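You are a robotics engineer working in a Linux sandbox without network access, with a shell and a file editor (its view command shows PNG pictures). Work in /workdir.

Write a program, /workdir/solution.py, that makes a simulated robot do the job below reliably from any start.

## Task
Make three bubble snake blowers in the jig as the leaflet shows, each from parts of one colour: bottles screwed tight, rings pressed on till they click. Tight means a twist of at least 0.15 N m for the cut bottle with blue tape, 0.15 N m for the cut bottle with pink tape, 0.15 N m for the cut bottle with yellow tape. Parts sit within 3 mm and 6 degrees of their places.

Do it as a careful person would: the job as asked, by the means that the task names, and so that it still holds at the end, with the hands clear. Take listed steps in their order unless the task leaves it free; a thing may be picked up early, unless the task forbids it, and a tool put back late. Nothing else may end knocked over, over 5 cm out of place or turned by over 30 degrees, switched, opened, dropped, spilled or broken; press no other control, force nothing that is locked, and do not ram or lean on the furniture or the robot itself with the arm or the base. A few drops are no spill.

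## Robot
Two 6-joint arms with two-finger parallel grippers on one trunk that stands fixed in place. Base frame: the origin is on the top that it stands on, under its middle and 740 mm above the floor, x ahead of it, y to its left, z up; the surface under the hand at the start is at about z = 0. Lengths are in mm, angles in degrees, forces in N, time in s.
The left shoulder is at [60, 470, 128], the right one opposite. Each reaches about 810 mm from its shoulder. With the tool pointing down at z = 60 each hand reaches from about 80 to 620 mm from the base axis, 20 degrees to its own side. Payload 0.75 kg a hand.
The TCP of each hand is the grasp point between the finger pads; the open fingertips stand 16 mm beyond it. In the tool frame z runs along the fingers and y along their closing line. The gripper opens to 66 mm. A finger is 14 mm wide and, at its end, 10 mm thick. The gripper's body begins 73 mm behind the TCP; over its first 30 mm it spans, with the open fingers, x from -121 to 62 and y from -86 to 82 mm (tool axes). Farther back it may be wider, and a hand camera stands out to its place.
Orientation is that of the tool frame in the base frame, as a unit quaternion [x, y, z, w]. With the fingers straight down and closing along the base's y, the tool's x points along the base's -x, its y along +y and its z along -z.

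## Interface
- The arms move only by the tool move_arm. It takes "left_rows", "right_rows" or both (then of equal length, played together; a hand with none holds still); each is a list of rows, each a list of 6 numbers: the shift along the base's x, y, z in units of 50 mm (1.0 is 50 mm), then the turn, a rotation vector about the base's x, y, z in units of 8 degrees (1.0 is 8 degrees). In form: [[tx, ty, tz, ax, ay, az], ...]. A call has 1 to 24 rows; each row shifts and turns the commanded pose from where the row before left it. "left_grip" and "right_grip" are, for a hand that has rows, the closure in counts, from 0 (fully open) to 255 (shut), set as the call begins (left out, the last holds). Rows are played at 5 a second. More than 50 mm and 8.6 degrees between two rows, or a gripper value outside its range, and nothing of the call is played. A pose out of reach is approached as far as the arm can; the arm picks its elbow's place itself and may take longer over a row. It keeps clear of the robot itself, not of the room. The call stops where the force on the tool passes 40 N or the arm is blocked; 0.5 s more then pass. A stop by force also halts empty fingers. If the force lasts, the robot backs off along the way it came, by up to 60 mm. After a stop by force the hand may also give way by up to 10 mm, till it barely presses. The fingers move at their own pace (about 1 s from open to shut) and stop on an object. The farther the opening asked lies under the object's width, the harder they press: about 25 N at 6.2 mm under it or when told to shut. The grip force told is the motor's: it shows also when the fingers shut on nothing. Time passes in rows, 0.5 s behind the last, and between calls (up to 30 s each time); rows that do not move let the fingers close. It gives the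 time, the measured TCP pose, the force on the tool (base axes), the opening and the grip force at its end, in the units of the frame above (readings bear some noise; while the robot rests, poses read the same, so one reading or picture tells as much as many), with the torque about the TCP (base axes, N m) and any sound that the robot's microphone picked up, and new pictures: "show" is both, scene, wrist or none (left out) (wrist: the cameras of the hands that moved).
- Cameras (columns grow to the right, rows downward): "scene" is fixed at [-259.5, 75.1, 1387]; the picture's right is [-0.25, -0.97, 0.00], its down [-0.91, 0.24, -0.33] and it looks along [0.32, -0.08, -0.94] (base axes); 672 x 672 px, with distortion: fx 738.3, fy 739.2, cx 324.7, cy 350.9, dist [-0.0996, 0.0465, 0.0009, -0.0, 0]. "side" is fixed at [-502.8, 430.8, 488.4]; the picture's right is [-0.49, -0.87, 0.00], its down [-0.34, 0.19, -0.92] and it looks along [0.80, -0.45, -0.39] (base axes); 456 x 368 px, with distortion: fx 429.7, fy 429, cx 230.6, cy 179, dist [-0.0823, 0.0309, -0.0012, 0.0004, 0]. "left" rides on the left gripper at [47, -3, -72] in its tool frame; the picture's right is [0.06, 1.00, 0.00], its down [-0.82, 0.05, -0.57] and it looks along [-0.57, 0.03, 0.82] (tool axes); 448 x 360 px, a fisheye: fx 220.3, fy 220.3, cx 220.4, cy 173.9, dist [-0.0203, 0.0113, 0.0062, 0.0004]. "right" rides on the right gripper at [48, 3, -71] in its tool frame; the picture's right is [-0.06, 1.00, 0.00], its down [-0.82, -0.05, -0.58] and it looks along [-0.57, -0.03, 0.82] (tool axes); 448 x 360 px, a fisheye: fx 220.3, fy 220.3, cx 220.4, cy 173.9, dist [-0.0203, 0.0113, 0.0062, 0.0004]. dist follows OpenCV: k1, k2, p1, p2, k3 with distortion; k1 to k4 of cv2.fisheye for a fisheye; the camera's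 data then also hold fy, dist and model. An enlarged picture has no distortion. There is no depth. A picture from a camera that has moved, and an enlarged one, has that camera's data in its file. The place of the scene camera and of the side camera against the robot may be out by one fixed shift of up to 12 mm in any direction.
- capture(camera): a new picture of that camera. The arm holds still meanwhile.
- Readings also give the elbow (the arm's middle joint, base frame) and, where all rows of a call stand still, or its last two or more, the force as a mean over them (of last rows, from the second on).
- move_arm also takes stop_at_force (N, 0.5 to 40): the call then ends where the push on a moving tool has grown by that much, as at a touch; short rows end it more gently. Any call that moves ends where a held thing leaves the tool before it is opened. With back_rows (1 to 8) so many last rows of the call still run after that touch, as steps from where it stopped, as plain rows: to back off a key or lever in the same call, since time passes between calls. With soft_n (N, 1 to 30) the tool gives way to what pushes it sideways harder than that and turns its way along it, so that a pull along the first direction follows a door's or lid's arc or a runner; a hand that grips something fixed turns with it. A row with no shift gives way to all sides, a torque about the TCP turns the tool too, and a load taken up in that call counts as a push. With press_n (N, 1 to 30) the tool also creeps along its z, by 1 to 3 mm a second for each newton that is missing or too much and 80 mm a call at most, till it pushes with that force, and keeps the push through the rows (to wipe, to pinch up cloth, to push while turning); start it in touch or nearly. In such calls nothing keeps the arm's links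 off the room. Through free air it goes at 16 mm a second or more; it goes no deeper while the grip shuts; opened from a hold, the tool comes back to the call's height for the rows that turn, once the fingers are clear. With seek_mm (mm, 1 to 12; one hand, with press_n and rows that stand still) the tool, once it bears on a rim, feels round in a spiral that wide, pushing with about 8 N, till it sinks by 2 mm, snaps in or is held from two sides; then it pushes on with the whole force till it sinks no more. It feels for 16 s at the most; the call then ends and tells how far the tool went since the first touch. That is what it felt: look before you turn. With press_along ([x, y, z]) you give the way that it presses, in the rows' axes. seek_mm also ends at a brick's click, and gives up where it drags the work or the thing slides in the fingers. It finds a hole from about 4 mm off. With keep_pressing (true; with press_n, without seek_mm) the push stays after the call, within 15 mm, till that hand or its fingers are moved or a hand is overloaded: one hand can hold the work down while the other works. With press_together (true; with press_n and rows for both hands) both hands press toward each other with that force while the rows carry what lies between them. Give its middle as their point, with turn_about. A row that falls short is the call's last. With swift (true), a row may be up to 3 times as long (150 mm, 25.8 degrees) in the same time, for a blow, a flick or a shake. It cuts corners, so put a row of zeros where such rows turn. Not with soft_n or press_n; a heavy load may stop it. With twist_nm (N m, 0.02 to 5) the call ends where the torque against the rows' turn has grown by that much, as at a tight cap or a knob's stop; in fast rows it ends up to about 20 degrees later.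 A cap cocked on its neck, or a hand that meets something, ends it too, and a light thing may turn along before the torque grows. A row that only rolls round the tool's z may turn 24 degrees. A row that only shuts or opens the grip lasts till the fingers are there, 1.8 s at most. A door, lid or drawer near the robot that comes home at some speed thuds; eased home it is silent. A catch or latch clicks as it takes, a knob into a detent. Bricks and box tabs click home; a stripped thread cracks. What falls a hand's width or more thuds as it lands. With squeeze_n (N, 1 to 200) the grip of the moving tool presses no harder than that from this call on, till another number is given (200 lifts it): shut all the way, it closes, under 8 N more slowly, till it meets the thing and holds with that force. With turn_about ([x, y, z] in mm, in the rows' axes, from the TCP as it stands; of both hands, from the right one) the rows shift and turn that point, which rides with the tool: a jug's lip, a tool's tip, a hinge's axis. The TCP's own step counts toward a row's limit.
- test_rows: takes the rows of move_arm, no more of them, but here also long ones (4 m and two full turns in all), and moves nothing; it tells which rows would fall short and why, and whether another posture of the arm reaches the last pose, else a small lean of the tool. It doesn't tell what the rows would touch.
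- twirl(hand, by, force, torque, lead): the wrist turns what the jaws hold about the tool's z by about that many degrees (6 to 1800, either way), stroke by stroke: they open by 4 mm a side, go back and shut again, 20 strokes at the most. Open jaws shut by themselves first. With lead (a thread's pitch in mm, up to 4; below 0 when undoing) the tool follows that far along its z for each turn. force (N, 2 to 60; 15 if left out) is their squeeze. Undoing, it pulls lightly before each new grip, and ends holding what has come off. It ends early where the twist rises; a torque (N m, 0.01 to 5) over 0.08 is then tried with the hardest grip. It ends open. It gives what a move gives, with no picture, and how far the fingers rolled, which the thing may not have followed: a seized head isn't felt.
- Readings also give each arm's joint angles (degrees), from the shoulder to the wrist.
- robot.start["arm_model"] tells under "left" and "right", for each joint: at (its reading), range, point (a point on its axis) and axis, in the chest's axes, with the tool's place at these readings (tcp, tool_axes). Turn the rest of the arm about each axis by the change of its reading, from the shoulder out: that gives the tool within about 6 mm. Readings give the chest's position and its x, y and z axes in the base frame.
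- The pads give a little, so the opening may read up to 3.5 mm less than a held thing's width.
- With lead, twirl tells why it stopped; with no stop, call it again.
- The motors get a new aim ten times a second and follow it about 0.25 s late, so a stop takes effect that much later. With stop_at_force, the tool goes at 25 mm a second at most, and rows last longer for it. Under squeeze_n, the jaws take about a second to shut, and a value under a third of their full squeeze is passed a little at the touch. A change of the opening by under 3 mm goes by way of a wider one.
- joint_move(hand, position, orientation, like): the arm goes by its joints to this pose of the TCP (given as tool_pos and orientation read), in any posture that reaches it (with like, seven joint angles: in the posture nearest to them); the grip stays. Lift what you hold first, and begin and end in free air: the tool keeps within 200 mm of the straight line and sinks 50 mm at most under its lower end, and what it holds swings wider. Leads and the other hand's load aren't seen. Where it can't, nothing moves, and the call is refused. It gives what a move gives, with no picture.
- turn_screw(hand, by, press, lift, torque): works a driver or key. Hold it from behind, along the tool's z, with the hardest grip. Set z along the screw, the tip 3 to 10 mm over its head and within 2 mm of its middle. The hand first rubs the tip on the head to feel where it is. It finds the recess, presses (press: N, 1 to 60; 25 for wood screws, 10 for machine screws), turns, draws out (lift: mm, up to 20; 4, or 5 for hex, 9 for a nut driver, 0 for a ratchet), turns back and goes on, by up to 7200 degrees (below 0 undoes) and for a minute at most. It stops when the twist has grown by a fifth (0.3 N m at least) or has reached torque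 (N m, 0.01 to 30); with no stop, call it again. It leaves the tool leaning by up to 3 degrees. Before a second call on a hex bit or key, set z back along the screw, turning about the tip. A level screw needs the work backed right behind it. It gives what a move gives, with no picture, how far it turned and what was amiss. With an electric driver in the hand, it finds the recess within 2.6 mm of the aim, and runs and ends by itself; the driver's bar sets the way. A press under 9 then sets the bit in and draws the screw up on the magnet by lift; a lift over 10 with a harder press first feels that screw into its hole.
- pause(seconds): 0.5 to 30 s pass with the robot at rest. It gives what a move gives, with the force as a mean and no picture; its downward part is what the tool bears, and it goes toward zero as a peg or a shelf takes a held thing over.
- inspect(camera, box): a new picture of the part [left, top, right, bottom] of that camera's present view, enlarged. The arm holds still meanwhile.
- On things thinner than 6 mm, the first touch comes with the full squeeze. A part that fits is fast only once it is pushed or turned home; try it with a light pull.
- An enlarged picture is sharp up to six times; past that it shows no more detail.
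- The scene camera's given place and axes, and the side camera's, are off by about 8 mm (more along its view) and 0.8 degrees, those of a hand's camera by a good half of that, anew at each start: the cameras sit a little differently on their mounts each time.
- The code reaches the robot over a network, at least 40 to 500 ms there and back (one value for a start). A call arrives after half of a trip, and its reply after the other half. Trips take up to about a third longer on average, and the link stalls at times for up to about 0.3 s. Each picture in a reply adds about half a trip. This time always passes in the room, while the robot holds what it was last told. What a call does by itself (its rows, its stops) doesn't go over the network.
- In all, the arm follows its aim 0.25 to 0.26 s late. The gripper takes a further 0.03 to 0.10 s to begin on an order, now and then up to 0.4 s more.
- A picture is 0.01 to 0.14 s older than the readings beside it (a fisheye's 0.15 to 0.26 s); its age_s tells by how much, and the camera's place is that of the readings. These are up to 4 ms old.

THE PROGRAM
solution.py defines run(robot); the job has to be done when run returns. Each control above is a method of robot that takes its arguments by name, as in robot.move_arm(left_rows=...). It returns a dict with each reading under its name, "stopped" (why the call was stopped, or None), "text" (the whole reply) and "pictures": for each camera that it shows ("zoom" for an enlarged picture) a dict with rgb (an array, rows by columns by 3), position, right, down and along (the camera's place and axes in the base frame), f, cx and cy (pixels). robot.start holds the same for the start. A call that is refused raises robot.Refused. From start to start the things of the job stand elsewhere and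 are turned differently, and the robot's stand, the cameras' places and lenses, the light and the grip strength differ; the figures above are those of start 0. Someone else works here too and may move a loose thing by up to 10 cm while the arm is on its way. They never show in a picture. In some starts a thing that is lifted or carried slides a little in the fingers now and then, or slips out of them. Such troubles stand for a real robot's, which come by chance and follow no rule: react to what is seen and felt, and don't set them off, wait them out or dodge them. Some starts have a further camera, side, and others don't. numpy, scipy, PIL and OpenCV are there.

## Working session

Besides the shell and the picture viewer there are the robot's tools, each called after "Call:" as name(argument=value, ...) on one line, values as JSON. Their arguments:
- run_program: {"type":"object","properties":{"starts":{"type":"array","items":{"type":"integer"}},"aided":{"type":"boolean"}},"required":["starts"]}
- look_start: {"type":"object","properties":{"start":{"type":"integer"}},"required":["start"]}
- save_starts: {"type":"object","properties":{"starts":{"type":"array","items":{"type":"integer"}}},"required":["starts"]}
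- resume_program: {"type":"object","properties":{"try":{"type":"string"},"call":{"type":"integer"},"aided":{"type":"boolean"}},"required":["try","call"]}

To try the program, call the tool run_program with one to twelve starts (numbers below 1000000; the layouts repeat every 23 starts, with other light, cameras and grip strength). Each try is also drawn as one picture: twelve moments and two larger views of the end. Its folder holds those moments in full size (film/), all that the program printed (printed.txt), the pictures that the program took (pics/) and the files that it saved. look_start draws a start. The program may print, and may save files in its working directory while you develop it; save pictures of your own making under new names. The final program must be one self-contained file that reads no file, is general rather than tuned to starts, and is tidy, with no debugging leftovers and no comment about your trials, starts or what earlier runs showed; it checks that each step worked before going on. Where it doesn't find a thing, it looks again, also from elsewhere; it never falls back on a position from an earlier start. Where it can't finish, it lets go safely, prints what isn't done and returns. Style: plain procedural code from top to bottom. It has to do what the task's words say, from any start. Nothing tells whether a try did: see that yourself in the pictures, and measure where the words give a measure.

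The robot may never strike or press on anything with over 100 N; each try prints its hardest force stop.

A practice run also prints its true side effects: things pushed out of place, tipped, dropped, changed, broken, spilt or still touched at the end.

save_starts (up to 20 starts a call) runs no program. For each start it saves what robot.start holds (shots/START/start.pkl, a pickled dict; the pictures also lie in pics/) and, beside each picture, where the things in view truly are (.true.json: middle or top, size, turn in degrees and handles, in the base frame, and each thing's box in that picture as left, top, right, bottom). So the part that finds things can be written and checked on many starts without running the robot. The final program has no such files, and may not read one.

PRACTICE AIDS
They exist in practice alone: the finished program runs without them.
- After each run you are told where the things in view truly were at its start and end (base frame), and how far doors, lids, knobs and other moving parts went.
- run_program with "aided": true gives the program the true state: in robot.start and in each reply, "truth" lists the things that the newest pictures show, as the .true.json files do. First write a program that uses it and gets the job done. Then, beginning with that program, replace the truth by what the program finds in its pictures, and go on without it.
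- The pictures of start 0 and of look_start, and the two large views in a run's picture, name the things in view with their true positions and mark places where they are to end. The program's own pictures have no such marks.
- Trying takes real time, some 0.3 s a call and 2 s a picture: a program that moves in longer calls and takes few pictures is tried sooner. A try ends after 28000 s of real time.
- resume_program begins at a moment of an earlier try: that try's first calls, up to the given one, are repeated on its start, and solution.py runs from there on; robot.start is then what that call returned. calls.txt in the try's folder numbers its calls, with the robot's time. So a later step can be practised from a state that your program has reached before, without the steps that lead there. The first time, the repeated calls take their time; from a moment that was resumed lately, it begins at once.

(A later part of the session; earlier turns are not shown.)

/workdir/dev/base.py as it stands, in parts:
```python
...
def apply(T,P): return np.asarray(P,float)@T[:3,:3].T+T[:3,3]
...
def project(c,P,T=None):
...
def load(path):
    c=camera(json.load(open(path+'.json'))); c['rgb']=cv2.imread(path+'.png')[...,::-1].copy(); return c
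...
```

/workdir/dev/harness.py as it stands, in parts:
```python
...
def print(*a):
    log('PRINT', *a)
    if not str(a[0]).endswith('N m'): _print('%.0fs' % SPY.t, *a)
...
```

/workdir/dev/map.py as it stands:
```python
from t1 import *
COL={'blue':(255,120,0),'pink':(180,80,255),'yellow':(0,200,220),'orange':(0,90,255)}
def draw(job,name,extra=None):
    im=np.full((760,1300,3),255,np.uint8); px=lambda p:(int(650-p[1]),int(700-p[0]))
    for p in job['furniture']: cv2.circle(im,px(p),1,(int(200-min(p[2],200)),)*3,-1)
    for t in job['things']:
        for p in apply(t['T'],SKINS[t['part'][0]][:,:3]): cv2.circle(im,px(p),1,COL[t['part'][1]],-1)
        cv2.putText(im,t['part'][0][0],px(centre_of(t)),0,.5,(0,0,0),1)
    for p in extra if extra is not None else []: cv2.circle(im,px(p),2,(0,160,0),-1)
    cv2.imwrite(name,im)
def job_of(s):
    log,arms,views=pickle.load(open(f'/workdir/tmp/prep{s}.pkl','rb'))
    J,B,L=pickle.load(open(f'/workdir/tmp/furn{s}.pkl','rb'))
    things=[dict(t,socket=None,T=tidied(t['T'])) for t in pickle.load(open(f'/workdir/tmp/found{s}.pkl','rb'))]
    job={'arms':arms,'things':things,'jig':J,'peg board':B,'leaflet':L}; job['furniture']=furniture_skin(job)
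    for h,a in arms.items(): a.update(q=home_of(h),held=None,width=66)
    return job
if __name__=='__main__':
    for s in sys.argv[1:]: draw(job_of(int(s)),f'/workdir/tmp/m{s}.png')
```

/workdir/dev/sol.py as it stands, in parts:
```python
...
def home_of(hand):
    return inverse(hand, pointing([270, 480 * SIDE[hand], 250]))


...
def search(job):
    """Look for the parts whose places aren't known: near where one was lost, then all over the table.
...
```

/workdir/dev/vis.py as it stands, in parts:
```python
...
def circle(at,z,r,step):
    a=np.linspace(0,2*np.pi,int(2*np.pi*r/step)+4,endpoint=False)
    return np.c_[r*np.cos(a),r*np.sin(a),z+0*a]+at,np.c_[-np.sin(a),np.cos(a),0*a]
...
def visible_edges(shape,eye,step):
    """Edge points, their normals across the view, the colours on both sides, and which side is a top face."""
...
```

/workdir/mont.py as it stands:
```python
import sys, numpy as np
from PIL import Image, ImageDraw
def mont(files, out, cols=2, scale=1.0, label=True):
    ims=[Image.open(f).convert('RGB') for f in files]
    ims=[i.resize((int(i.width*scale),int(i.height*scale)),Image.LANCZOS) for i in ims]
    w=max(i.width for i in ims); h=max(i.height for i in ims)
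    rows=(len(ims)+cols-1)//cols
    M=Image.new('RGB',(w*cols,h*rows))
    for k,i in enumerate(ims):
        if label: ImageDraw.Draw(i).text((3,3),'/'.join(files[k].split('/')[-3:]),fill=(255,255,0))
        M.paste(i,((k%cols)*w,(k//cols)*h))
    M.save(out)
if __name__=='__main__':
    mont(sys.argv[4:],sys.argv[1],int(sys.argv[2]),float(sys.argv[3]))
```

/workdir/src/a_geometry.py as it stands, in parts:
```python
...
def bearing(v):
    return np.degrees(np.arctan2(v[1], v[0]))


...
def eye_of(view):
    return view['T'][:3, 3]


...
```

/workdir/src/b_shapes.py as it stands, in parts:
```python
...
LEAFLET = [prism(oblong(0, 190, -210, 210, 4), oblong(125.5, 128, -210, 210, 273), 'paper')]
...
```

View /workdir/tmp/a.png

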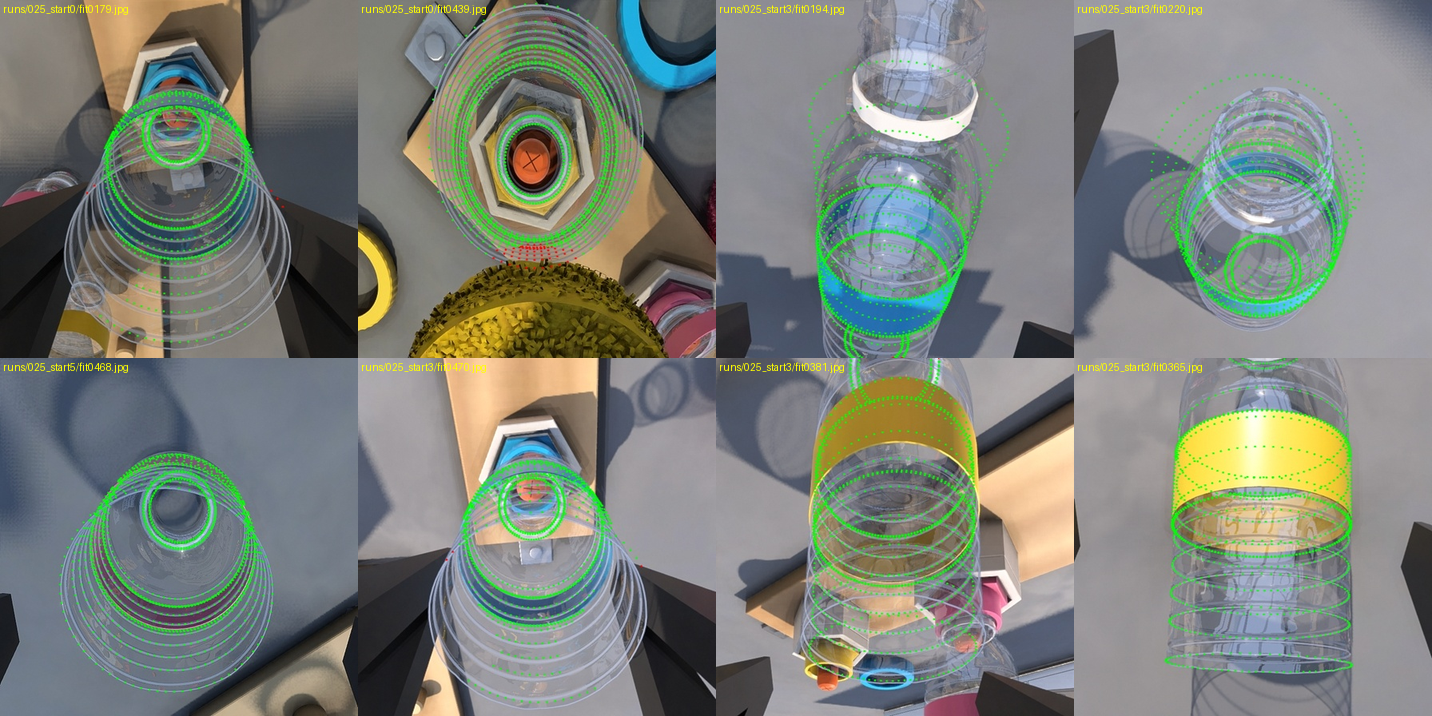

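```bash
cd /workdir && grep -v "^#" runs/025_start5/log.txt | grep -v "settle\|CHECK\|bottle-\|turn left" | cut -c1-205 | head -90
```

```text
    calibrated [14, 19] [array([ 0.3,  0.2, -0. , -3.5,  1.1, -1.1]), array([ 1.2, -0. ,  0.2, -2. , -2.1,  2.1])]
    FOUND of 15: yellow hood [ 220. -227.   11.] l0 m1.74; orange valve [245.  82.  12.] l0 m1.68; yellow mouthpiece [224. 148.  21.] l0 m1.67; pink hood [ 110. -604.    6.] l0 m1.67; pink mouthpiece [ 88.
    PLAN ('mouthpiece', 'blue') at [243.5 -22.9  -0.7] lean [0. 0.] yaw 2.0 cost 2.9 right tilt 0 socket blue -> [307.7   6.6  12.2] lean [ 0. -0.] yaw 30.7 cpu 71
    fit0012 pick mouthpiece-blue sup 0.52 match 0.95 moved [-7.3  4.8 -2.6] [ 0.1 -0.2  0.3] -> [236.2 -18.1  -3.3] lean [-0.2 -0.1] yaw 2.2 TRUE [240 -24  22] tilt 0 err [-3.9  5.8 -3.4]
    PLAN ('mouthpiece', 'blue') at [236.2 -18.1  -3.3] lean [0. 0.] yaw 2.2 cost 2.9 right tilt 0 socket blue -> [307.7   6.6  12.2] lean [ 0. -0.] yaw 30.7 cpu 77
    fit0015 pick mouthpiece-blue sup 0.58 match 0.88 moved [ 5.  -4.3  3.8] [0.3 0.  0.3] -> [241.2 -22.4   0.5] lean [ 0.  -0.3] yaw 2.5 TRUE [240 -24  22] tilt 0 err [1.3 1.5 0.4]
    fit0024 sight_seat socket sup 0.32 match 0.00 moved [1.1 0.  1.2] [-0.2  0.   0.3] -> [310.  -98.4   0.8] lean [0.  0.2] yaw 91.0 
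    fit0026 measure_in_hand mouthpiece-blue sup 0.62 match 0.84 moved [ 0.2 -0.9 -0.1] [-0.  -0.2  0.2] -> [309.6   8.1  57.4] lean [0. 0.] yaw 31.5 TRUE [308   7  79] tilt 1 err [1.6 1.1 0.3]
    lower to 11.0 got 10.2 off [-1.7 -1.1]
    lower to -3.0 got 0.5 off [-1.5 -0.2]
    fit0038 stands_at mouthpiece-blue sup 0.56 match 0.87 moved [-1.2  0.6  0. ] [ 0.5 -0.2 -2.3] -> [306.9   7.3  13.1] lean [-0.2 -0.3] yaw 28.7 TRUE [305   5  35] tilt 0 err [1.9 2.1 0. ]
    STANDS True blue mouthpiece
    PLAN ('mouthpiece', 'pink') at [ 87.7 -11.2  -0.9] lean [0. 0.] yaw 28.6 cost 4.1 right tilt 0 socket pink -> [308.9 -98.4  12.2] lean [ 0. -0.] yaw 90.7 cpu 80
    fit0041 pick mouthpiece-pink sup 0.57 match 0.89 moved [-1.6 -2.3  0.6] [ 0.6  1.1 -1.4] -> [ 86.  -13.5  -0.3] lean [ 1.1 -0.6] yaw 27.2 TRUE [ 86 -11  22] tilt 0 err [ 0.4 -2.7 -0.4]
    fit0050 sight_seat socket sup 0.33 match 0.00 moved [ 4.2 -3.6  1.2] [ 0.4 -0.3  0.4] -> [ 313.1 -102.     0.8] lean [-0.3 -0.4] yaw 91.0 
    fit0052 measure_in_hand mouthpiece-pink sup 0.66 match 0.91 moved [2.  2.3 0.4] [ 0.3 -0.9 -0.3] -> [316.3 -98.3  59.5] lean [-1.  -0.4] yaw 91.2 TRUE [313 -99  81] tilt 1 err [3.  0.5 0.4]
    lower to 11.0 got 18.9 off [0.9 2.1]
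PRINT stopped in row 8 (right hand): the force on the tool passed its limit at 41 N (the readings are from after the stop); the commanded pose is now the measured one
    fit0057 measure_in_hand mouthpiece-pink sup 0.55 match 0.87 moved [-1.  -2.5  1.7] [-2.3  0.6  0.3] -> [148.3  -3.   42.4] lean [1.3 2.7] yaw 140.1 TRUE [148   0  64] tilt 3 err [ 0.8 -2.   0.3]
    lower to 3.0 got 2.9 off [ 0.4 -2.6]
    lower to -3.0 got 0.6 off [ 0.7 -0.8]
    fit0069 stands_at mouthpiece-pink sup 0.61 match 0.88 moved [0.1 0.3 2. ] [-0.2 -0.1 -0.4] -> [150.8  -0.4   2. ] lean [-0.1  0.2] yaw 139.3 TRUE [150   1  22] tilt 0 err [ 0.8 -1.4  1.9]
    STANDS True pink mouthpiece
    FOUND of 14: yellow hood [ 220. -227.   12.] l0 m1.71; pink hood [ 111. -603.    7.] l0 m1.67; orange valve [245.  82.  13.] l0 m1.66; yellow mouthpiece [223. 148.  22.] l0 m1.65; blue hood [ 339. -416
    PLAN ('mouthpiece', 'pink') at [151.6   1.1  -0.3] lean [0. 0.] yaw 19.0 cost 2.9 right tilt 0 socket pink -> [308.9 -98.4  12.2] lean [ 0. -0.] yaw -29.3 cpu 111
    fit0082 pick mouthpiece-pink sup 0.59 match 0.88 moved [-7.2  2.  -2.4] [ 0.2 -0.   1.2] -> [144.4   3.1  -2.7] lean [-0.  -0.2] yaw 20.3 TRUE [150   1  22] tilt 0 err [-5.6  2.  -2.8]
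    fit0090 sight_seat socket sup 0.32 match 0.00 moved [-1.2 -0.9  0.6] [ 0.4 -0.4 -0.1] -> [307.7 -99.3   0.2] lean [-0.4 -0.4] yaw 90.5 
    fit0092 measure_in_hand mouthpiece-pink sup 0.54 match 0.91 moved [-3.2 -3.6  5.3] [-0.5  0.1 -1.2] -> [ 305.  -104.8   64.2] lean [-0.2  0.2] yaw -31.2 TRUE [ 302 -105   86] tilt 1 err [2.9 0.3 0.1]
    lower to 11.0 got 9.9 off [ 0.6 -1.2]
    lower to -3.0 got 0.5 off [0.2 0. ]
    fit0102 stands_at mouthpiece-pink sup 0.59 match 0.85 moved [-0.3 -1.   3. ] [-1.4  1.6  2. ] -> [ 307.3 -100.5   15.8] lean [1.2 1. ] yaw -27.5 TRUE [ 305 -100   35] tilt 0 err [ 2.8 -0.1  2.7]
    STANDS True pink mouthpiece
    PLAN ('mouthpiece', 'yellow') at [223.4 148.1  -0.2] lean [0. 0.] yaw -8.9 cost 6.7 right tilt 30 socket yellow -> [ 310.2 -203.4   12.1] lean [ 0. -0.] yaw -29.3 cpu 115
    fit0105 pick mouthpiece-yellow sup 0.54 match 0.95 moved [-8.   8.2  1.3] [ 2.  -0.7 -1. ] -> [215.5 156.3   1.2] lean [-0.7 -2. ] yaw -10.0 TRUE [223 146  22] tilt 0 err [-7.8  9.5  1.1]
    PLAN ('mouthpiece', 'yellow') at [215.5 156.3   1.2] lean [0. 0.] yaw -10.0 cost 6.9 right tilt 30 socket yellow -> [ 310.2 -203.4   12.1] lean [ 0. -0.] yaw -29.3 cpu 117
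    fit0108 pick mouthpiece-yellow sup 0.62 match 0.95 moved [ 3.9 -8.3  1.6] [ 0.3 -0.3 -0.3] -> [219.4 147.9   2.7] lean [-0.3 -0.3] yaw -10.3 TRUE [223 146  22] tilt 0 err [-3.7  1.8  2.6]
    PLAN ('mouthpiece', 'yellow') at [219.4 147.9   2.7] lean [0. 0.] yaw -10.3 cost 6.7 right tilt 30 socket yellow -> [ 310.2 -203.4   12.1] lean [ 0. -0.] yaw -29.3 cpu 119
    fit0111 pick mouthpiece-yellow sup 0.57 match 0.95 moved [ 6.4 -3.4  3.5] [ 1.2 -0.3 -0.4] -> [225.8 144.6   6.2] lean [-0.4 -1.2] yaw -10.7 TRUE [223 146  22] tilt 0 err [ 2.7 -1.9  6.1]
    PLAN ('mouthpiece', 'yellow') at [225.8 144.6   6.2] lean [0. 0.] yaw -10.7 cost 6.8 right tilt 30 socket yellow -> [ 310.2 -203.4   12.1] lean [ 0. -0.] yaw -29.3 cpu 122
    fit0114 pick mouthpiece-yellow sup 0.62 match 0.95 moved [-1.5  0.  -3.8] [0.8 0.3 1.1] -> [224.3 144.6   2.4] lean [ 0.3 -0.8] yaw -9.6 TRUE [223 146  22] tilt 0 err [ 1.4 -1.7  2.3]
    fit0130 sight_seat socket sup 0.00 match 0.00 moved [-0.4 -0.8 -0.3] [-0.  0.  0.] -> [308.5 -99.2  -0.7] lean [ 0. -0.] yaw 90.7 
    fit0132 measure_in_hand mouthpiece-yellow sup 0.72 match 0.96 moved [-0.2  0.1 -1.3] [-0.6 -0.4  0.9] -> [ 307.6 -206.3   61.5] lean [-1.  -0.2] yaw -28.8 TRUE [ 304 -206   82] tilt 0 err [ 3.2 -0.4  1
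    lower to 11.0 got 9.7 off [-0.8 -0.6]
    lower to -3.0 got 5.5 off [-0.5  0.3]
    lower to -8.0 got 1.0 off [0.1 1.1]
    fit0142 stands_at mouthpiece-yellow sup 0.63 match 0.88 moved [-1.3 -1.6  3.1] [-0.   0.2  0.1] -> [ 308.4 -205.7   14.9] lean [0.2 0. ] yaw -29.2 TRUE [ 306 -205   35] tilt 0 err [ 2.5 -0.7  1.8]
    STANDS True yellow mouthpiece
    PLAN ('valve', 'orange') at [555.7 308.2  -1.2] lean [0. 0.] yaw 0.2 cost 2.0 left tilt 0 socket blue -> [306.9   7.3  43.1] lean [0. 0.] yaw -51.3 cpu 130
    fit0146 pick valve-orange sup 0.59 match 0.91 moved [ 2.8 -7.1 -6.3] [-0.9 -1.5 -0.3] -> [558.5 301.1  -7.5] lean [-1.5  0.9] yaw -0.1 TRUE [555 301  13] tilt 0 err [ 3.1  0.3 -8. ]
    PLAN ('valve', 'orange') at [558.5 301.1  -7.5] lean [0. 0.] yaw -0.1 cost 2.0 left tilt 0 socket blue -> [306.9   7.3  43.1] lean [0. 0.] yaw -51.3 cpu 138
    fit0149 pick valve-orange sup 0.62 match 0.90 moved [-1.3  4.8  6.7] [-0.8 -1.9 -0.4] -> [557.2 305.9  -0.8] lean [-1.9  0.8] yaw -0.4 TRUE [555 301  13] tilt 0 err [ 1.7  5.  -1.3]
    PLAN ('valve', 'orange') at [557.2 305.9  -0.8] lean [0. 0.] yaw -0.4 cost 2.0 left tilt 0 socket blue -> [306.9   7.3  43.1] lean [0. 0.] yaw -51.3 cpu 144
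    fit0152 pick valve-orange sup 0.62 match 0.90 moved [-2.   5.5  0.9] [-0.6 -1.6 -0.3] -> [555.1 311.3   0.1] lean [-1.6  0.6] yaw -0.8 TRUE [555 301  13] tilt 0 err [-0.2 10.4 -0.4]
    fit0165 sight_seat mouthpiece-blue sup 0.73 match 0.90 moved [-6.4 -3.2 -2.4] [ 0.2 -0.1  1.1] -> [300.6   4.1  10.7] lean [-0.1 -0.2] yaw 29.8 TRUE [305   5  35] tilt 0 err [-4.5 -1.  -2.4]
    fit0167 measure_in_hand valve-orange sup 0.67 match 0.88 moved [ 0.6  0.5 -0.3] [ 0.1  0.7 -0.7] -> [304.1   4.1  81.3] lean [0.8 0. ] yaw -52.2 TRUE [301   0  93] tilt 2 err [3.3 4.1 0.8]
    lower to 2.0 got 13.1 off [ 0.1 -1. ]
    lower to -2.0 got 11.5 off [ 0.  -1.4]
    fit0175 sight_seat mouthpiece-blue sup 0.09 match 0.61 moved [ 1.8  2.4 -0.5] [0.1 0.1 7.9] -> [302.4   6.5  10.2] lean [ 0.1 -0.1] yaw 37.7 TRUE [305   5  35] tilt 0 err [-2.6  1.5 -2.9]
    fit0177 measure_in_hand valve-orange sup 0.68 match 0.89 moved [-0.3  1.4  5.8] [ 0.   0.1 -0.1] -> [302.5   7.5  86. ] lean [ 0.2 -0.4] yaw -51.6 TRUE [300   3  98] tilt 2 err [2.5 4.4 0.5]
    lower to 2.0 got 13.6 off [ 0.9 -2.2]
    lower to -2.0 got 12.1 off [ 1.4 -2.8]
    fit0186 sight_seat mouthpiece-blue sup 0.20 match 0.82 moved [ 5.1  1.1 -4.3] [ 0.  -0.4 -4.4] -> [307.5   7.7   5.9] lean [-0.4 -0. ] yaw 33.3 TRUE [305   4  35] tilt 0 err [ 2.4  3.7 -7.2]
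    fit0188 measure_in_hand valve-orange sup 0.69 match 0.89 moved [-0.8  1.7  5.4] [ 0.6  0.3 -0.2] -> [307.2   9.7  80.4] lean [ 0.5 -0.9] yaw -51.5 TRUE [304   5  93] tilt 2 err [ 3.3  4.5 -0.1]
    lower to 2.0 got 18.9 off [0.3 0.3]
    lower to -2.0 got 18.8 off [0.2 0.1]
PRINT the orange valve does not go home
    fit0201 measure_in_hand valve-orange sup 0.71 match 0.90 moved [0.  0.2 0.3] [-0.2 -0.4  0.2] -> [165.1 136.7  41.2] lean [-0.4 -0.3] yaw -59.7 TRUE [165 134  53] tilt 2 err [-0.   2.6  0.7]
    lower to 3.0 got 2.0 off [0.5 0.7]
    lower to -3.0 got 0.6 off [0.5 0.3]
    fit0211 stands_at valve-orange sup 0.57 match 0.91 moved [ 0.7 -1.   2.5] [-3.  -0.7 -0.2] -> [166.2 134.3   2.5] lean [-0.7  3. ] yaw -60.3 TRUE [165 132  13] tilt 0 err [1.  3.  1.9]
    STANDS True orange valve
    PLAN ('valve', 'orange') at [245.1  82.3  -0.3] lean [0. 0.] yaw 0.7 cost 2.0 left tilt 0 socket blue -> [307.5   7.7  35.9] lean [0. 0.] yaw -6.7 cpu 155
    fit0214 pick valve-orange sup 0.60 match 0.93 moved [ 2.4 -3.2 -2.9] [-1.5 -0.8 -0.3] -> [247.5  79.1  -3.2] lean [-0.8  1.5] yaw 0.3 TRUE [244  80  13] tilt 0 err [ 3.3 -0.6 -3.7]
    fit0221 sight_seat mouthpiece-blue sup 0.65 match 0.90 moved [ 0.4 -0.1  7.2] [ 0.6  0.9 -2.6] -> [308.    7.6  13.1] lean [ 0.9 -0.6] yaw 30.7 TRUE [305   4  35] tilt 0 err [ 3.3  3.3 -0. ]
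    fit0223 measure_in_hand valve-orange sup 0.70 match 0.89 moved [-0.8  3.1  6. ] [0.  0.4 0. ] -> [306.1  10.8  85.6] lean [ 0.9 -0.5] yaw -6.9 TRUE [304   6  98] tilt 2 err [2.3 4.7 0.1]
    lower to 2.0 got 5.4 off [0.4 0.8]
    lower to -2.0 got 5.3 off [0.4 0.7]
    fit0236 sight_seat mouthpiece-blue sup 0.68 match 0.90 moved [ 0.3 -0.3  0.3] [ 0.7  0.2 -0.1] -> [308.3   7.3  13.4] lean [ 0.2 -0.7] yaw 30.6 TRUE [305   4  35] tilt 0 err [3.4 3.  0.3]
    fit0238 measure_in_hand valve-orange sup 0.69 match 0.89 moved [-0.3 -0.  -0.4] [-0.   0.1  0. ] -> [306.7   6.6  83.3] lean [ 0.2 -0.2] yaw -6.7 TRUE [304   2  95] tilt 2 err [2.7 4.5 0.8]
    lower to 2.0 got 4.9 off [-0.6  0.7]
    fit0251 stands_at valve-orange sup 0.87 match 0.67 moved [  2.7  -3.2 -11. ] [-0.5 -1.4  0. ] -> [311.    4.1  32.4] lean [-1.4  0.5] yaw -6.7 TRUE [306   5  56] tilt 0 err [  4.7  -0.8 -11.1]
    STANDS True orange valve
    PLAN ('valve', 'orange') at [ 78.4 102.6   0.1] lean [0. 0.] yaw -1.3 cost 2.5 right tilt 15 socket pink -> [ 307.3 -100.5   45.8] lean [0. 0.] yaw -27.5 cpu 160
    fit0255 pick valve-orange sup 0.48 match 0.91 moved [-10.    1.   -3.1] [ 0.8 -0.3 -0.3] -> [ 68.4 103.6  -2.9] lean [-0.3 -0.8] yaw -1.7 TRUE [ 79 102  13] tilt 0 err [-10.7   1.4  -3.4]
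    PLAN ('valve', 'orange') at [166.2 134.3   2.5] lean [0. 0.] yaw -60.3 cost 2.6 right tilt 15 socket pink -> [ 307.3 -100.5   45.8] lean [0. 0.] yaw -87.5 cpu 163
    fit0258 pick valve-orange sup 0.51 match 0.92 moved [ 5.2 -0.5 -2.1] [ 1.  -0.3 -1.4] -> [171.3 133.8   0.3] lean [-0.3 -1. ] yaw -61.6 TRUE [165 132  13] tilt 0 err [ 6.2  1.6 -0.2]
    fit0266 sight_seat mouthpiece-pink sup 0.70 match 0.86 moved [-0.  -2.6 -2.8] [-0.   0.9 -1.8] -> [ 307.3 -103.1   13. ] lean [0.9 0. ] yaw -29.3 TRUE [ 305 -100   35] tilt 0 err [ 2.6 -3.  -0.1]
    fit0268 measure_in_hand valve-orange sup 0.45 match 0.87 moved [-2.1 -1.4  5.4] [-1.1 -0.  -0. ] -> [ 304.8 -104.9   95.3] lean [-0.5  0.3] yaw -87.7 TRUE [ 302 -105  108] tilt 1 err [ 2.7  0.1 -0.2]
    lower to 2.0 got 10.2 off [1.5 4.7]
    lower to -2.0 got 7.4 off [2.4 6.1]
```

```bash
cd /workdir/dev && cat > x6.py <<'E'
from t1 import *
import glob
for run in sys.argv[1:]:
    ref={}
    out=[]
    for f in sorted(glob.glob(f'/workdir/runs/{run}/fit*.pkl'))[:34]:
        d=pickle.load(open(f,'rb')); v=d['view']
        ref.setdefault(v['hand'],[]).append(v['on_tool'][:3,3])
        out.append((f[-8:-4],d['who'],v['hand'],v['on_tool'][:3,3],v.get('age_s')))
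    for n,w,h,p,a in out: print(n,w[:6],h[0],p-np.median(ref[h],0),a)
E
python3 x6.py 025_start5; sed -n 1,40p ../runs/025_start5/calls.txt | cut -c1-150; grep "^#10[3-9]\|^#11[0-5]" ../runs/025_start5/log.txt | cut -c1-220
```

```text
0012 pick r [-0.1 -0.4  0.4] 0.211
0015 pick r [-0.  -0.4  0.1] 0.216
0024 sight_ r [0.2 0.1 0. ] 0.221
0026 measur r [0.  0.3 0.3] 0.226
0038 stands r [0.2 0.1 0.2] 0.217
0041 pick r [-1.6 -0.7  0.1] 0.224
0050 sight_ r [-0.9 -0.3 -0.1] 0.216
0052 measur r [-0.5 -0.3  0.4] 0.228
0057 measur r [0.3 0.2 0. ] 0.211
0069 stands r [0.  0.2 0. ] 0.234
0082 pick r [-0.1  0.4 -0.1] 0.211
0090 sight_ r [0.2 0.  0.5] 0.211
0092 measur r [0.  0.1 0.1] 0.234
0102 stands r [-0.1 -0.3 -0.3] 0.209
0105 pick r [-0.2  0.3 -0.5] 0.235
0108 pick r [ 0.   0.7 -0.3] 0.207
0111 pick r [ 0.2 -0.4 -1. ] 0.22
0114 pick r [ 0.2  0.2 -0.4] 0.225
0130 sight_ r [ 0.  -0.3 -0.6] 0.221
0132 measur r [-0.2 -0.2 -0.1] 0.235
0142 stands r [-0.3 -0.1 -0.3] 0.213
0146 pick l [-0.3 -0.3  0.1] 0.231
0149 pick l [-0.2 -0.5  0.1] 0.242
0152 pick l [ 0.2  0.  -0.2] 0.237
0165 sight_ l [ 0.  -0.  -0.1] 0.235
0167 measur l [0.3 0.  0. ] 0.238
0175 sight_ l [-0.3 -0.3 -0.1] 0.235
0177 measur l [0.1 0.  0.1] 0.244
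0186 sight_ l [-0.1  0.2 -0.1] 0.227
0188 measur l [-0.   0.1  0.3] 0.219
0201 measur l [ 0.3 -0.   0.2] 0.234
0211 stands l [ 0.   0.3 -0.2] 0.234
0214 pick l [ 0.  -0.1 -0.2] 0.237
0221 sight_ l [-0.3  0.2  0.1] 0.216
1 5.0 s move_arm
2 9.2 s move_arm
3 13.4 s move_arm
4 16.4 s move_arm
5 20.7 s move_arm
6 26.1 s move_arm
7 29.5 s move_arm
8 33.7 s move_arm
9 39.1 s move_arm
10 70.0 s move_arm
11 74.5 s move_arm
12 74.5 s inspect
13 80.3 s move_arm
14 81.2 s move_arm
15 81.3 s inspect
16 82.7 s move_arm
17 84.0 s move_arm
18 84.8 s move_arm
19 85.5 s move_arm
20 86.3 s move_arm
21 87.8 s move_arm
22 89.8 s move_arm
23 92.4 s move_arm
24 92.5 s inspect
25 93.9 s move_arm
26 94.0 s inspect
27 95.4 s move_arm
28 96.1 s move_arm
29 96.8 s move_arm
30 98.0 s move_arm
31 99.0 s move_arm
32 99.7 s move_arm
33 101.3 s move_arm
34 102.8 s move_arm
35 103.6 s move_arm
36 104.9 s move_arm
37 107.0 s move_arm
38 107.0 s inspect
39 110.5 s move_arm
40 115.5 s move_arm
#103 254s set_fingers<pick  right_rows=1 squeeze_n=200 right_grip=49  | [313.3 -97.6 108.2] F[0 1 1] Tq[-0.14, 0.1, 0.0] w53.3 g0  {'stops so far': '1, the hardest at 41 N'}
#104 256s travel<pick  right_rows=8  | [226.7 137.9  87.5] F[ -4 -12  -1] Tq[-0.13, 0.07, -0.02] w53.3 g0  {'stops so far': '1, the hardest at 41 N'}
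#105 256s zoom<refit inspect camera=right   
#106 259s set_fingers<pick  right_rows=1 squeeze_n=200 right_grip=49  | [227.3 138.9  88.1] F[ -3 -10  -1] Tq[-0.14, 0.12, 0.0] w53.3 g0  {'stops so far': '1, the hardest at 41 N'}
#107 260s travel<pick  right_rows=1  | [223.6 148.3  96.4] F[ -3 -14  -2] Tq[0.16, 0.0, -0.01] w53.3 g0  {'stops so far': '1, the hardest at 41 N'}
#108 260s zoom<refit inspect camera=right   
#109 263s set_fingers<pick  right_rows=1 squeeze_n=200 right_grip=49  | [223.2 148.8  96.9] F[ -2 -12  -1] Tq[0.21, 0.06, 0.0] w53.3 g0  {'stops so far': '1, the hardest at 41 N'}
#110 264s travel<pick  right_rows=1  | [226.7 141.1  97.9] F[ 5 17  1] Tq[-0.16, 0.1, -0.01] w53.3 g0  {'stops so far': '1, the hardest at 41 N'}
#111 264s zoom<refit inspect camera=right   
#112 267s set_fingers<pick  right_rows=1 squeeze_n=200 right_grip=49  | [227.  140.   98.7] F[ 3 15  0] Tq[-0.19, 0.08, -0.02] w53.3 g0  {'stops so far': '1, the hardest at 41 N'}
#113 268s travel<pick  right_rows=1  | [231.5 135.1 102.2] F[ 5 17  1] Tq[-0.24, 0.01, 0.03] w53.3 g0  {'stops so far': '1, the hardest at 41 N'}
#114 268s zoom<refit inspect camera=right   
#115 269s settle<pick  right_rows=2  | [230.6 134.8  91.8] F[ 5 15  0] Tq[-0.21, 0.02, 0.0] w53.3 g0  {'stops so far': '1, the hardest at 41 N'}
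```

```bash
cd /workdir && for s in 0 2 3 8 10; do echo "== $s"; grep -v "^#" runs/025_start$s/log.txt | python3 -c "
import sys,re
out=''
for l in sys.stdin:
    l=l.strip()
    if l.startswith('PLAN'):
        m=re.search(r\"\('(\w+)', '(\w+)'\).*cost (\S+) (\w+) tilt (\d+) socket (\w+)\",l)
        if m[1]=='bottle': break
        out+='\n%s%s c%s %s t%s %s:'%(m[1][0],m[2][0],m[3],m[4][0],m[5],m[6][:4])
    elif l.startswith('fit'):
        w=l.split(); e=re.search(r'err (\[.*\])',l)
        out+=' %s(%s %s)'%(w[1][:2],w[4],re.sub(r'\s+',' ',e[1]) if e else '')
    elif l.startswith('lower'):
        w=l.split(); out+=' %s>%s'%(w[2][:-2],w[4])
    elif l.startswith('STANDS'): out+=' '+l.split()[1]
    elif l.startswith('PRINT'): out+=' '+l[:50]
print(out)
"; done
```

```text
== 0

mb c2.7 l t0 blue: pi(0.56 [ 0.4 -0.9 -2.8]) si(0.35 ) me(0.63 [ 1.9 2.1 -0.8]) 11>10.1 -3>-0.4 st(0.50 [ 1.5 2.1 -0.8]) True
mp c4.4 l t15 pink: pi(0.54 [ 0.1 1.2 -1.3]) si(0.36 ) me(0.58 [ 3. 0.8 -1.3]) 11>13.7 -3>-0.9 st(0.49 [ 2.7 2.1 -0.6]) True
my c9.3 r t45 yell: pi(0.64 [-0.7 5.5 -2.4]) si(0.00 ) me(0.68 [-0.1 3.4 0.2]) 11>10.4 -3>1.9 st(0.64 [1.3 2.9 0.2]) True
vo c2.0 r t0 yell: pi(0.59 [ 2.4 3.8 -3. ]) si(0.59 [ 3. 2.7 -1.2]) me(0.63 [ 2.6 3.3 -1.7]) 2>2.0 st(0.49 [ 2.3 2.6 -0.8]) True
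vo c2.0 l t0 blue: pi(0.58 [ 0.4 -0.6 -2.8]) si(0.74 [ 2. 1.6 -1.1]) me(0.62 [ 2.2 1.2 -1.5]) 2>0.8 st(0.46 [ 1.6 1.6 -0.4]) True
vo c2.1 r t0 pink: pi(0.57 [ 3.4 4. -1.9]) si(0.67 [ 2.1 4. -0.9]) me(0.63 [ 1.6 3.4 -1.5]) 2>3.2 st(0.54 [ 1.7 4.1 -1.4]) True
== 2

mb c2.7 l t0 blue: pi(0.53 [-2.6 -2.6 -1.6]) si(0.29 ) me(0.59 [-2.6 -0.9 -0.4]) 11>9.8 -3>1.0 st(0.51 [-2.3 -0.9 -0.2]) True
my c2.8 l t0 yell: pi(0.55 [-2.6 -1.5 -1.3]) si(0.29 ) me(0.63 [-1.6 -0.4 -1.2]) 11>10.3 -3>-0.2 st(0.47 [-3.1 -0.8 -0.8]) False PRINT the yellow mouthpiece does not sit right
mp c2.9 l t0 pink: pi(0.49 [-2.5 -2.9 -1.7]) si(0.31 ) me(0.24 [-2.2 -0. -2.5]) 11>12.7 -3>-0.3 st(0.50 [-3.9 -0.8 0.1]) True
vo c2.0 l t0 blue: pi(0.56 [-4.9 0.4 -1.4]) si(0.68 [-2.3 -1. -1.1]) me(0.60 [-2.5 -1. -1.3]) 2>3.6 st(0.46 [-3. -1.1 -0.9]) True
vo c2.0 l t0 yell: pi(0.61 [-3. -0.3 -0.7]) si(0.52 [-1.5 -1.2 -1.3]) me(0.56 [-1.3 -0.3 -1.6]) 2>11.2 -2>7.6 si(0.44 [-2.3 -0.7 0.3]) me(0.44 [ 2. -1.9 -9.3]) 2>4.1 st(0.37 [-1.5 -0.7 -1.7]) True
vo c2.7 l t15 pink: pi(0.60 [-6.3 -1. -1.6]) si(0.54 [-2.3 -1.8 0.4]) me(0.73 [-1.9 -2.4 -1. ]) 2>4.0 st(0.34 [-2.1 -2.1 -1.3]) True
== 3

mb c2.7 l t0 blue: pi(0.62 [ 2.4 -5.3 -1.1]) si(0.34 ) me(0.72 [-0.6 -5.9 -1.6]) 11>5.4 -3>-1.5 st(0.49 [-1.2 -5.3 -0.9]) True
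mp c4.2 l t15 pink: pi(0.69 [ 3.5 -2.1 -0.9]) si(0.36 ) me(0.44 [-2.2 -6.1 -0.9]) 11>12.3 -3>0.8 st(0.52 [-2.6 -5.3 -1.4]) True
my c6.9 l t30 yell: pi(0.54 [ 1.6 -3. -1.4]) si(0.39 ) me(0.64 [-5.5 -4. -2. ]) 11>10.6 -3>2.2 st(0.62 [-5. -4.9 -2.1]) True
vo c2.0 l t0 blue: pi(0.60 [ 0.8 -4.5 -1.5]) si(0.63 [ 0.1 -4.4 -1.4]) me(0.66 [ 0.6 -5.6 -1.5]) 2>2.3 st(0.41 [-0.5 -5. -1.2]) True
vo c2.2 r t0 yell: pi(0.55 [-0.3 -2.1 0.1]) si(0.55 [-3.7 -2.7 -0.5]) me(0.61 [-4.1 -2.1 -0.2]) 2>5.0 -2>5.0 st(0.18 [-0.4 0.8 -4.2]) True
vo c3.0 l t15 pink: pi(0.71 [ 3.1 -2.6 -1.7]) si(0.43 [-2.5 -5.5 1.3]) me(0.74 [-3.4 -6. -0.8]) 2>0.3 st(0.07 [-3.2 -6.4 -4.7]) True
== 8

mb c2.7 l t0 blue: pi(0.49 [ 0.5 -1.3 -3.9]) si(0.30 ) me(0.52 [ 1.5 -1.3 -1.9]) 11>9.6 -3>-0.4 st(0.34 [-0.5 0.6 -0.2]) False PRINT the blue mouthpiece does not sit right
mp c4.6 l t15 pink: pi(0.60 [ 3.6 -1.1 -2.4]) si(0.24 ) me(0.55 [ 1.6 -1.9 -2.1]) 11>10.9 -3>-1.6 st(0.38 [ 0.9 -1.1 -0.2]) True
my c9.6 l t45 yell: pi(0.55 [-1. -3.6 -0.8]) si(0.14 ) me(0.55 [ 1.6 -2.8 -0.3]) 11>11.0 -3>-1.8 st(0.62 [ 1.4 -1.9 0.1]) True
vo c2.0 l t0 blue: pi(0.62 [ 1.3 -0.5 -5.5]) si(0.66 [ 0.5 -2.2 -2.6]) me(0.61 [ 0.9 -1.9 -1.7]) 2>4.2 st(0.91 [ 3.4 -7.6 -14.8]) True
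vo c3.5 r t15 pink: pi(0.46 [ 1.5 1. -1.6]) si(0.48 [-1.1 -0.4 -1.2]) me(0.52 [-0.1 0. -0.9]) 2>1.6 st(0.34 [-0.5 -0.8 1.1]) True
rb c3.4 r t0 None: pi(0.30 [-1.8 -0.2 -0.8]) me(0.43 [-2.8 -1.1 1.3]) 3>2.0 -3>1.4 st(0.35 [-2.6 -1.7 2.2]) True
ry c3.6 r t0 None: pi(0.31 [-1.5 -0. 1.1]) me(0.44 [-1.6 0.6 -0.3]) 3>2.9 -3>-0.3 st(0.45 [-1.2 0. 0.6]) True PRINT no way to take a valve to its place PRINT no way to take a valve to its place PRINT no way to take a valve to its place PRINT no way to take a valve to its place PRINT no way to take a valve to its place PRINT no way to take a valve to its place PRINT no way to take a valve to its place PRINT no way to take a valve to its place PRINT Not done: yellow valve, blue bottle, pink bo
== 10

mp c2.9 l t0 pink: pi(0.67 [ 2.8 -0.1 -1.9]) si(0.33 ) me(0.60 [ 1.4 -1.6 -1.7]) 11>10.1 -3>0.2 st(0.49 [ 0.8 -1. -0.9]) True
mb c2.9 l t0 blue: pi(0.59 [ 1.8 -0.3 -5.2]) si(0.36 ) me(0.51 [ 1.8 -1.7 -0.8]) 11>10.3 -3>-0.7 st(0.35 [-0.7 -0.2 1.1]) False PRINT the blue mouthpiece does not sit right
my c5.9 l t15 yell: pi(0.70 [ 2.8 -0.7 -1. ]) si(0.37 ) me(0.72 [-0.9 -1.7 -1.5]) 11>13.1 -3>1.8 st(0.73 [-0.6 -0.2 -2.9]) True
vo c2.0 l t0 blue: pi(0.60 [ 3.2 -3.5 -0.4]) si(0.68 [ 2. -0.7 -2.4]) me(0.62 [ 1.7 -1.4 -1.3]) 2>4.0 st(0.31 [ 1.4 -1.8 -0.9]) True
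vo c2.2 r t0 yell: pi(0.57 [ 1.8 0.8 -1.1]) si(0.68 [ 0. -0.1 -1.3]) me(0.67 [ 1.1 0.3 -1.6]) 2>1.7 st(0.42 [ 0.5 0.4 -0.8]) True
vo c2.7 l t0 pink: pi(0.55 [ 1.7 -4.1 -1. ]) si(0.52 [ 1.3 -1.3 -2.4]) me(0.62 [ 1.4 -2.1 -2.1]) 2>3.4 st(0.34 [ 0.9 -1.8 -2.2]) True
```

```bash
cd /workdir && python3 mont.py tmp/a.png 4 0.75 runs/025_start5/fit0130.jpg runs/025_start5/fit0024.jpg runs/025_start5/fit0251.jpg runs/025_start5/fit0142.jpg runs/025_start5/fit0165.jpg runs/025_start5/fit0175.jpg runs/025_start5/fit0132.jpg runs/025_start5/fit0167.jpg
```

```text
(no output)
```

View /workdir/tmp/a.png

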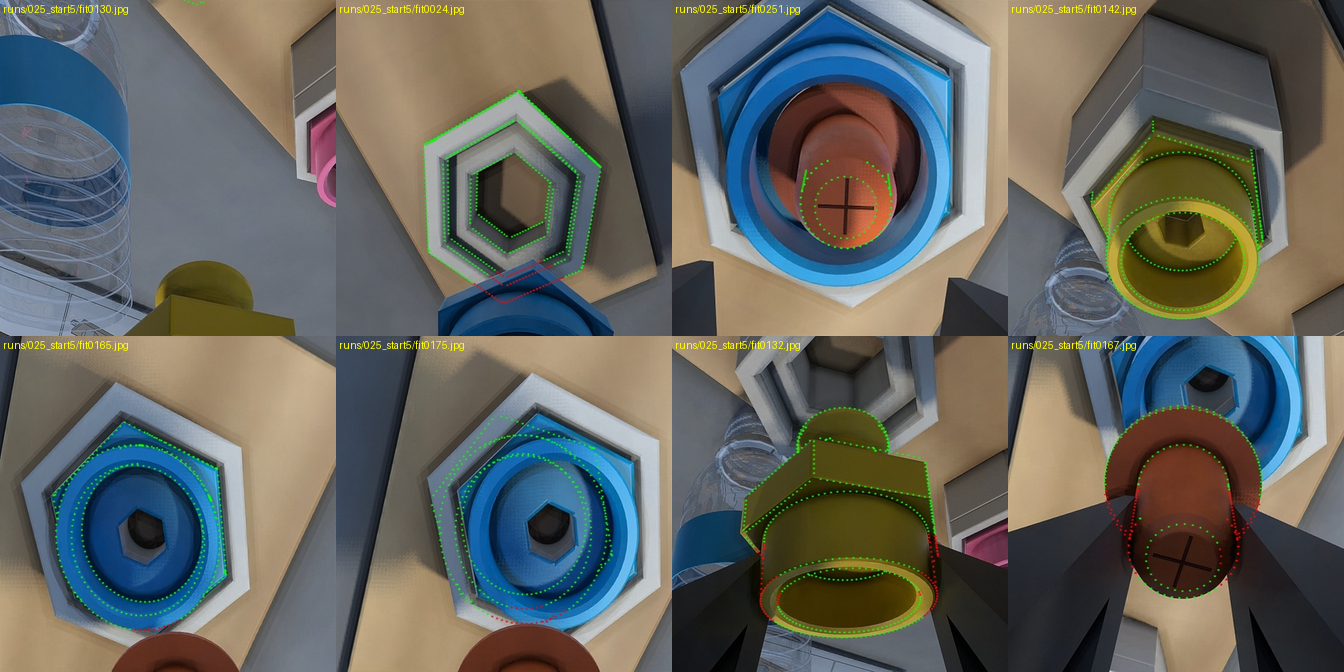

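```bash
cd /workdir
cd dev && cat >> map.py <<'E'
def job_ck(run):
    import glob
    f=min(glob.glob(f'/workdir/runs/{run}/ck_*.pkl'),key=lambda f:int(f.split('_')[-1][:-4]))
    job=pickle.load(open(f,'rb'))[0]
    for h,a in job['arms'].items(): a.update(q=home_of(h),held=None,width=66)
    return job
E
python3 -c "
from map import *
for s in (9,13,1): draw(job_of(s),f'/workdir/tmp/m{s}.png')
draw(job_ck('025_start8'),'/workdir/tmp/m8.png')
print(json.load(open('/workdir/shots/13/pics/000_scene.true.json'))['things'][:3]); print(json.load(open('/workdir/shots/13/pics/000_scene.true.json')).keys())
"; cd .. && python3 mont.py tmp/a.png 2 0.6 tmp/m9.png tmp/m13.png tmp/m8.png tmp/m1.png; ls shots/13/pics tmp | head -120 | tr '\n' ' '
```

```text
[{'name': 'blue mouthpiece', 'centre': [517.0, 365.0, 22.0], 'size': [38.0, 44.0, 44.0], 'yaw': 102.0, 'tilt': 0, 'foot_top_z': [0.0, 44.0], 'box': [251, 176, 269, 196]}, {'name': 'one-way valve', 'centre': [240.0, 90.0, 13.0], 'size': [26.0, 26.0, 26.0], 'yaw': -169.0, 'tilt': 0, 'foot_top_z': [0.0, 26.0], 'box': [239, 330, 251, 343]}, {'name': 'blue terry hood', 'centre': [388.0, -321.0, 11.0], 'size': [56.0, 56.0, 22.0], 'yaw': -57.0, 'tilt': 0, 'foot_top_z': [0.0, 23.0], 'box': [413, 412, 441, 440]}]
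dict_keys(['time_s', 'things'])
shots/13/pics: 000_left.json 000_left.png 000_left.true.json 000_right.json 000_right.png 000_right.true.json 000_scene.json 000_scene.png 000_scene.true.json 000_side.json 000_side.png 000_side.true.json  tmp: a.png cal0.pkl cal12.pkl cal8.pkl f1.png f11.png f13.png f15.png f19.png f20.png f21.png f3.png f4.png f6.png f7.png f9.png found1.pkl found11.pkl found13.pkl found15.pkl found19.pkl found20.pkl found21.pkl found3.pkl found4.pkl found6.pkl found7.pkl found9.pkl furn1.pkl furn11.pkl furn13.pkl furn15.pkl furn19.pkl furn20.pkl furn21.pkl furn3.pkl furn4.pkl furn6.pkl furn7.pkl furn9.pkl m1.png m13.png m8.png m9.png o0 o1 o12 o2 o8 prep1.pkl prep11.pkl prep13.pkl prep15.pkl prep19.pkl prep20.pkl prep21.pkl prep3.pkl prep4.pkl prep6.pkl prep7.pkl prep9.pkl 
```

View /workdir/tmp/a.png

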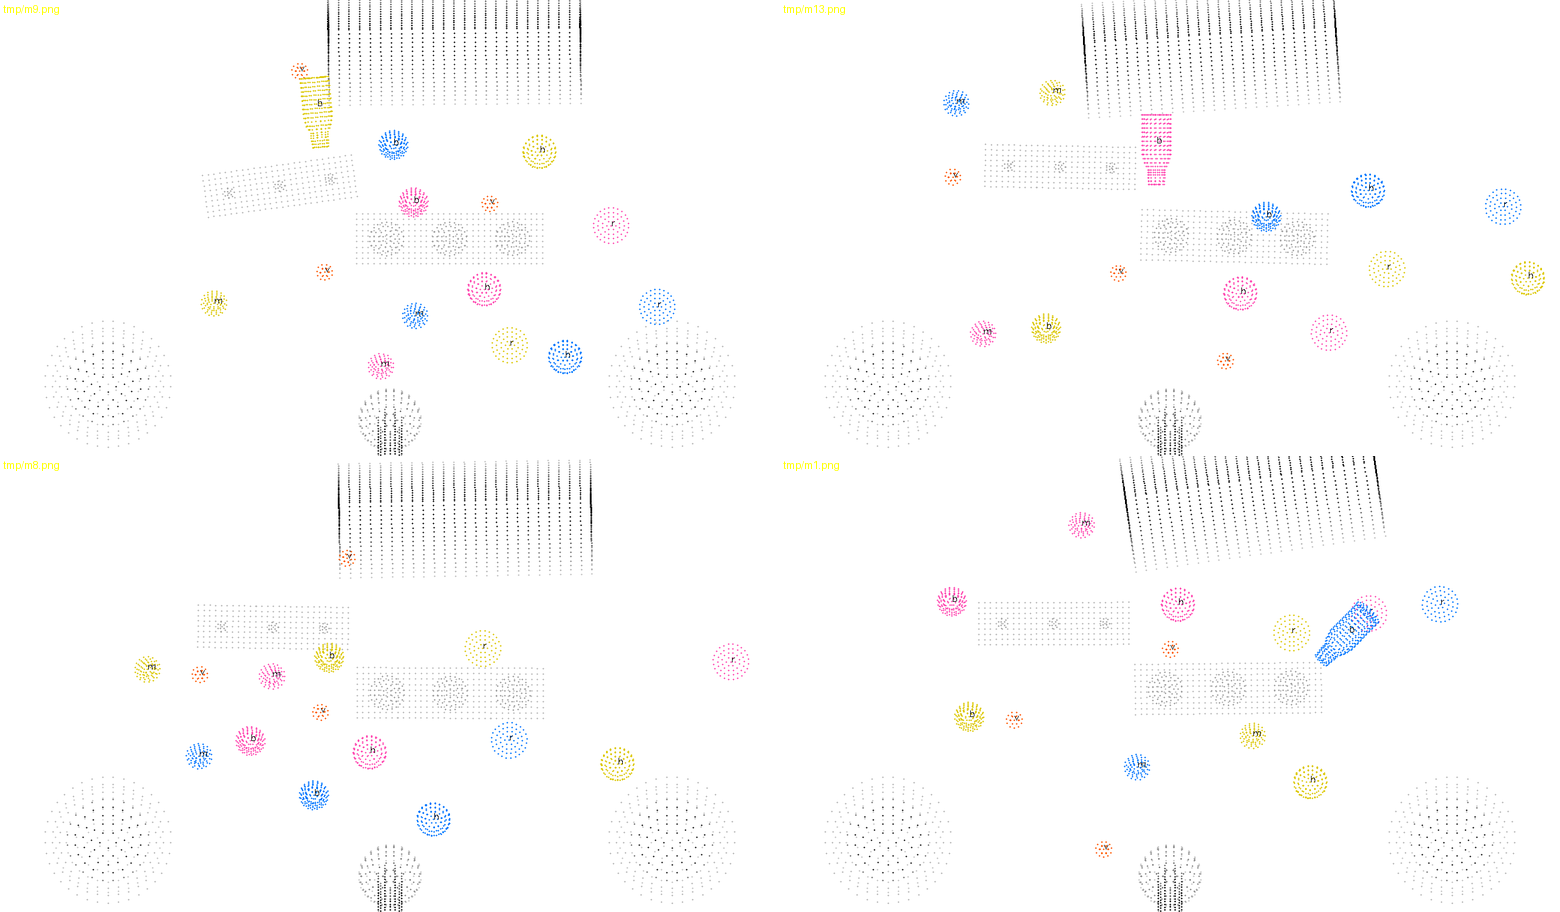

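```bash
cd /workdir/dev && cat > x7.py <<'E'
from map import *
def unpack(v):
    return dict(v,cache={},rgb=cv2.imdecode(v['rgb'],1),blind=cv2.imdecode(v['blind'],0).astype(np.float32)/255)
def overlay(v,shapes):
    im=v['rgb'][...,::-1].copy()
    for shape,T in shapes:
        P=apply(T,visible_edges(shape,apply(inv(T),eye_of(v)),4)[0]); P=P[(P-eye_of(v))@v['T'][:3,2]>5]
        for p in project(v,P):
            if np.abs(p).max()<2000: cv2.circle(im,(int(p[0]*16),int(p[1]*16)),9,(0,255,0),-1,cv2.LINE_AA,4)
    return im
if __name__=='__main__':
    job=job_ck('025_start8'); views=[unpack(v) for v in pickle.load(open('/workdir/runs/025_start8/find0009.pkl','rb'))[0]]
    print(job['leaflet'][:3,3],bearing(job['leaflet'][:3,0]))
    ims=[overlay(v,[(LEAFLET,job['leaflet'])]) for v in views]
    cv2.imwrite('/workdir/tmp/a.png',np.vstack([np.hstack([ims[i] for i in r]) for r in ((1,2,3),(4,5,6))]))
E
python3 x7.py
```

```text
[ 500.  -126.9   -0.5] 0.8950508310117855
```

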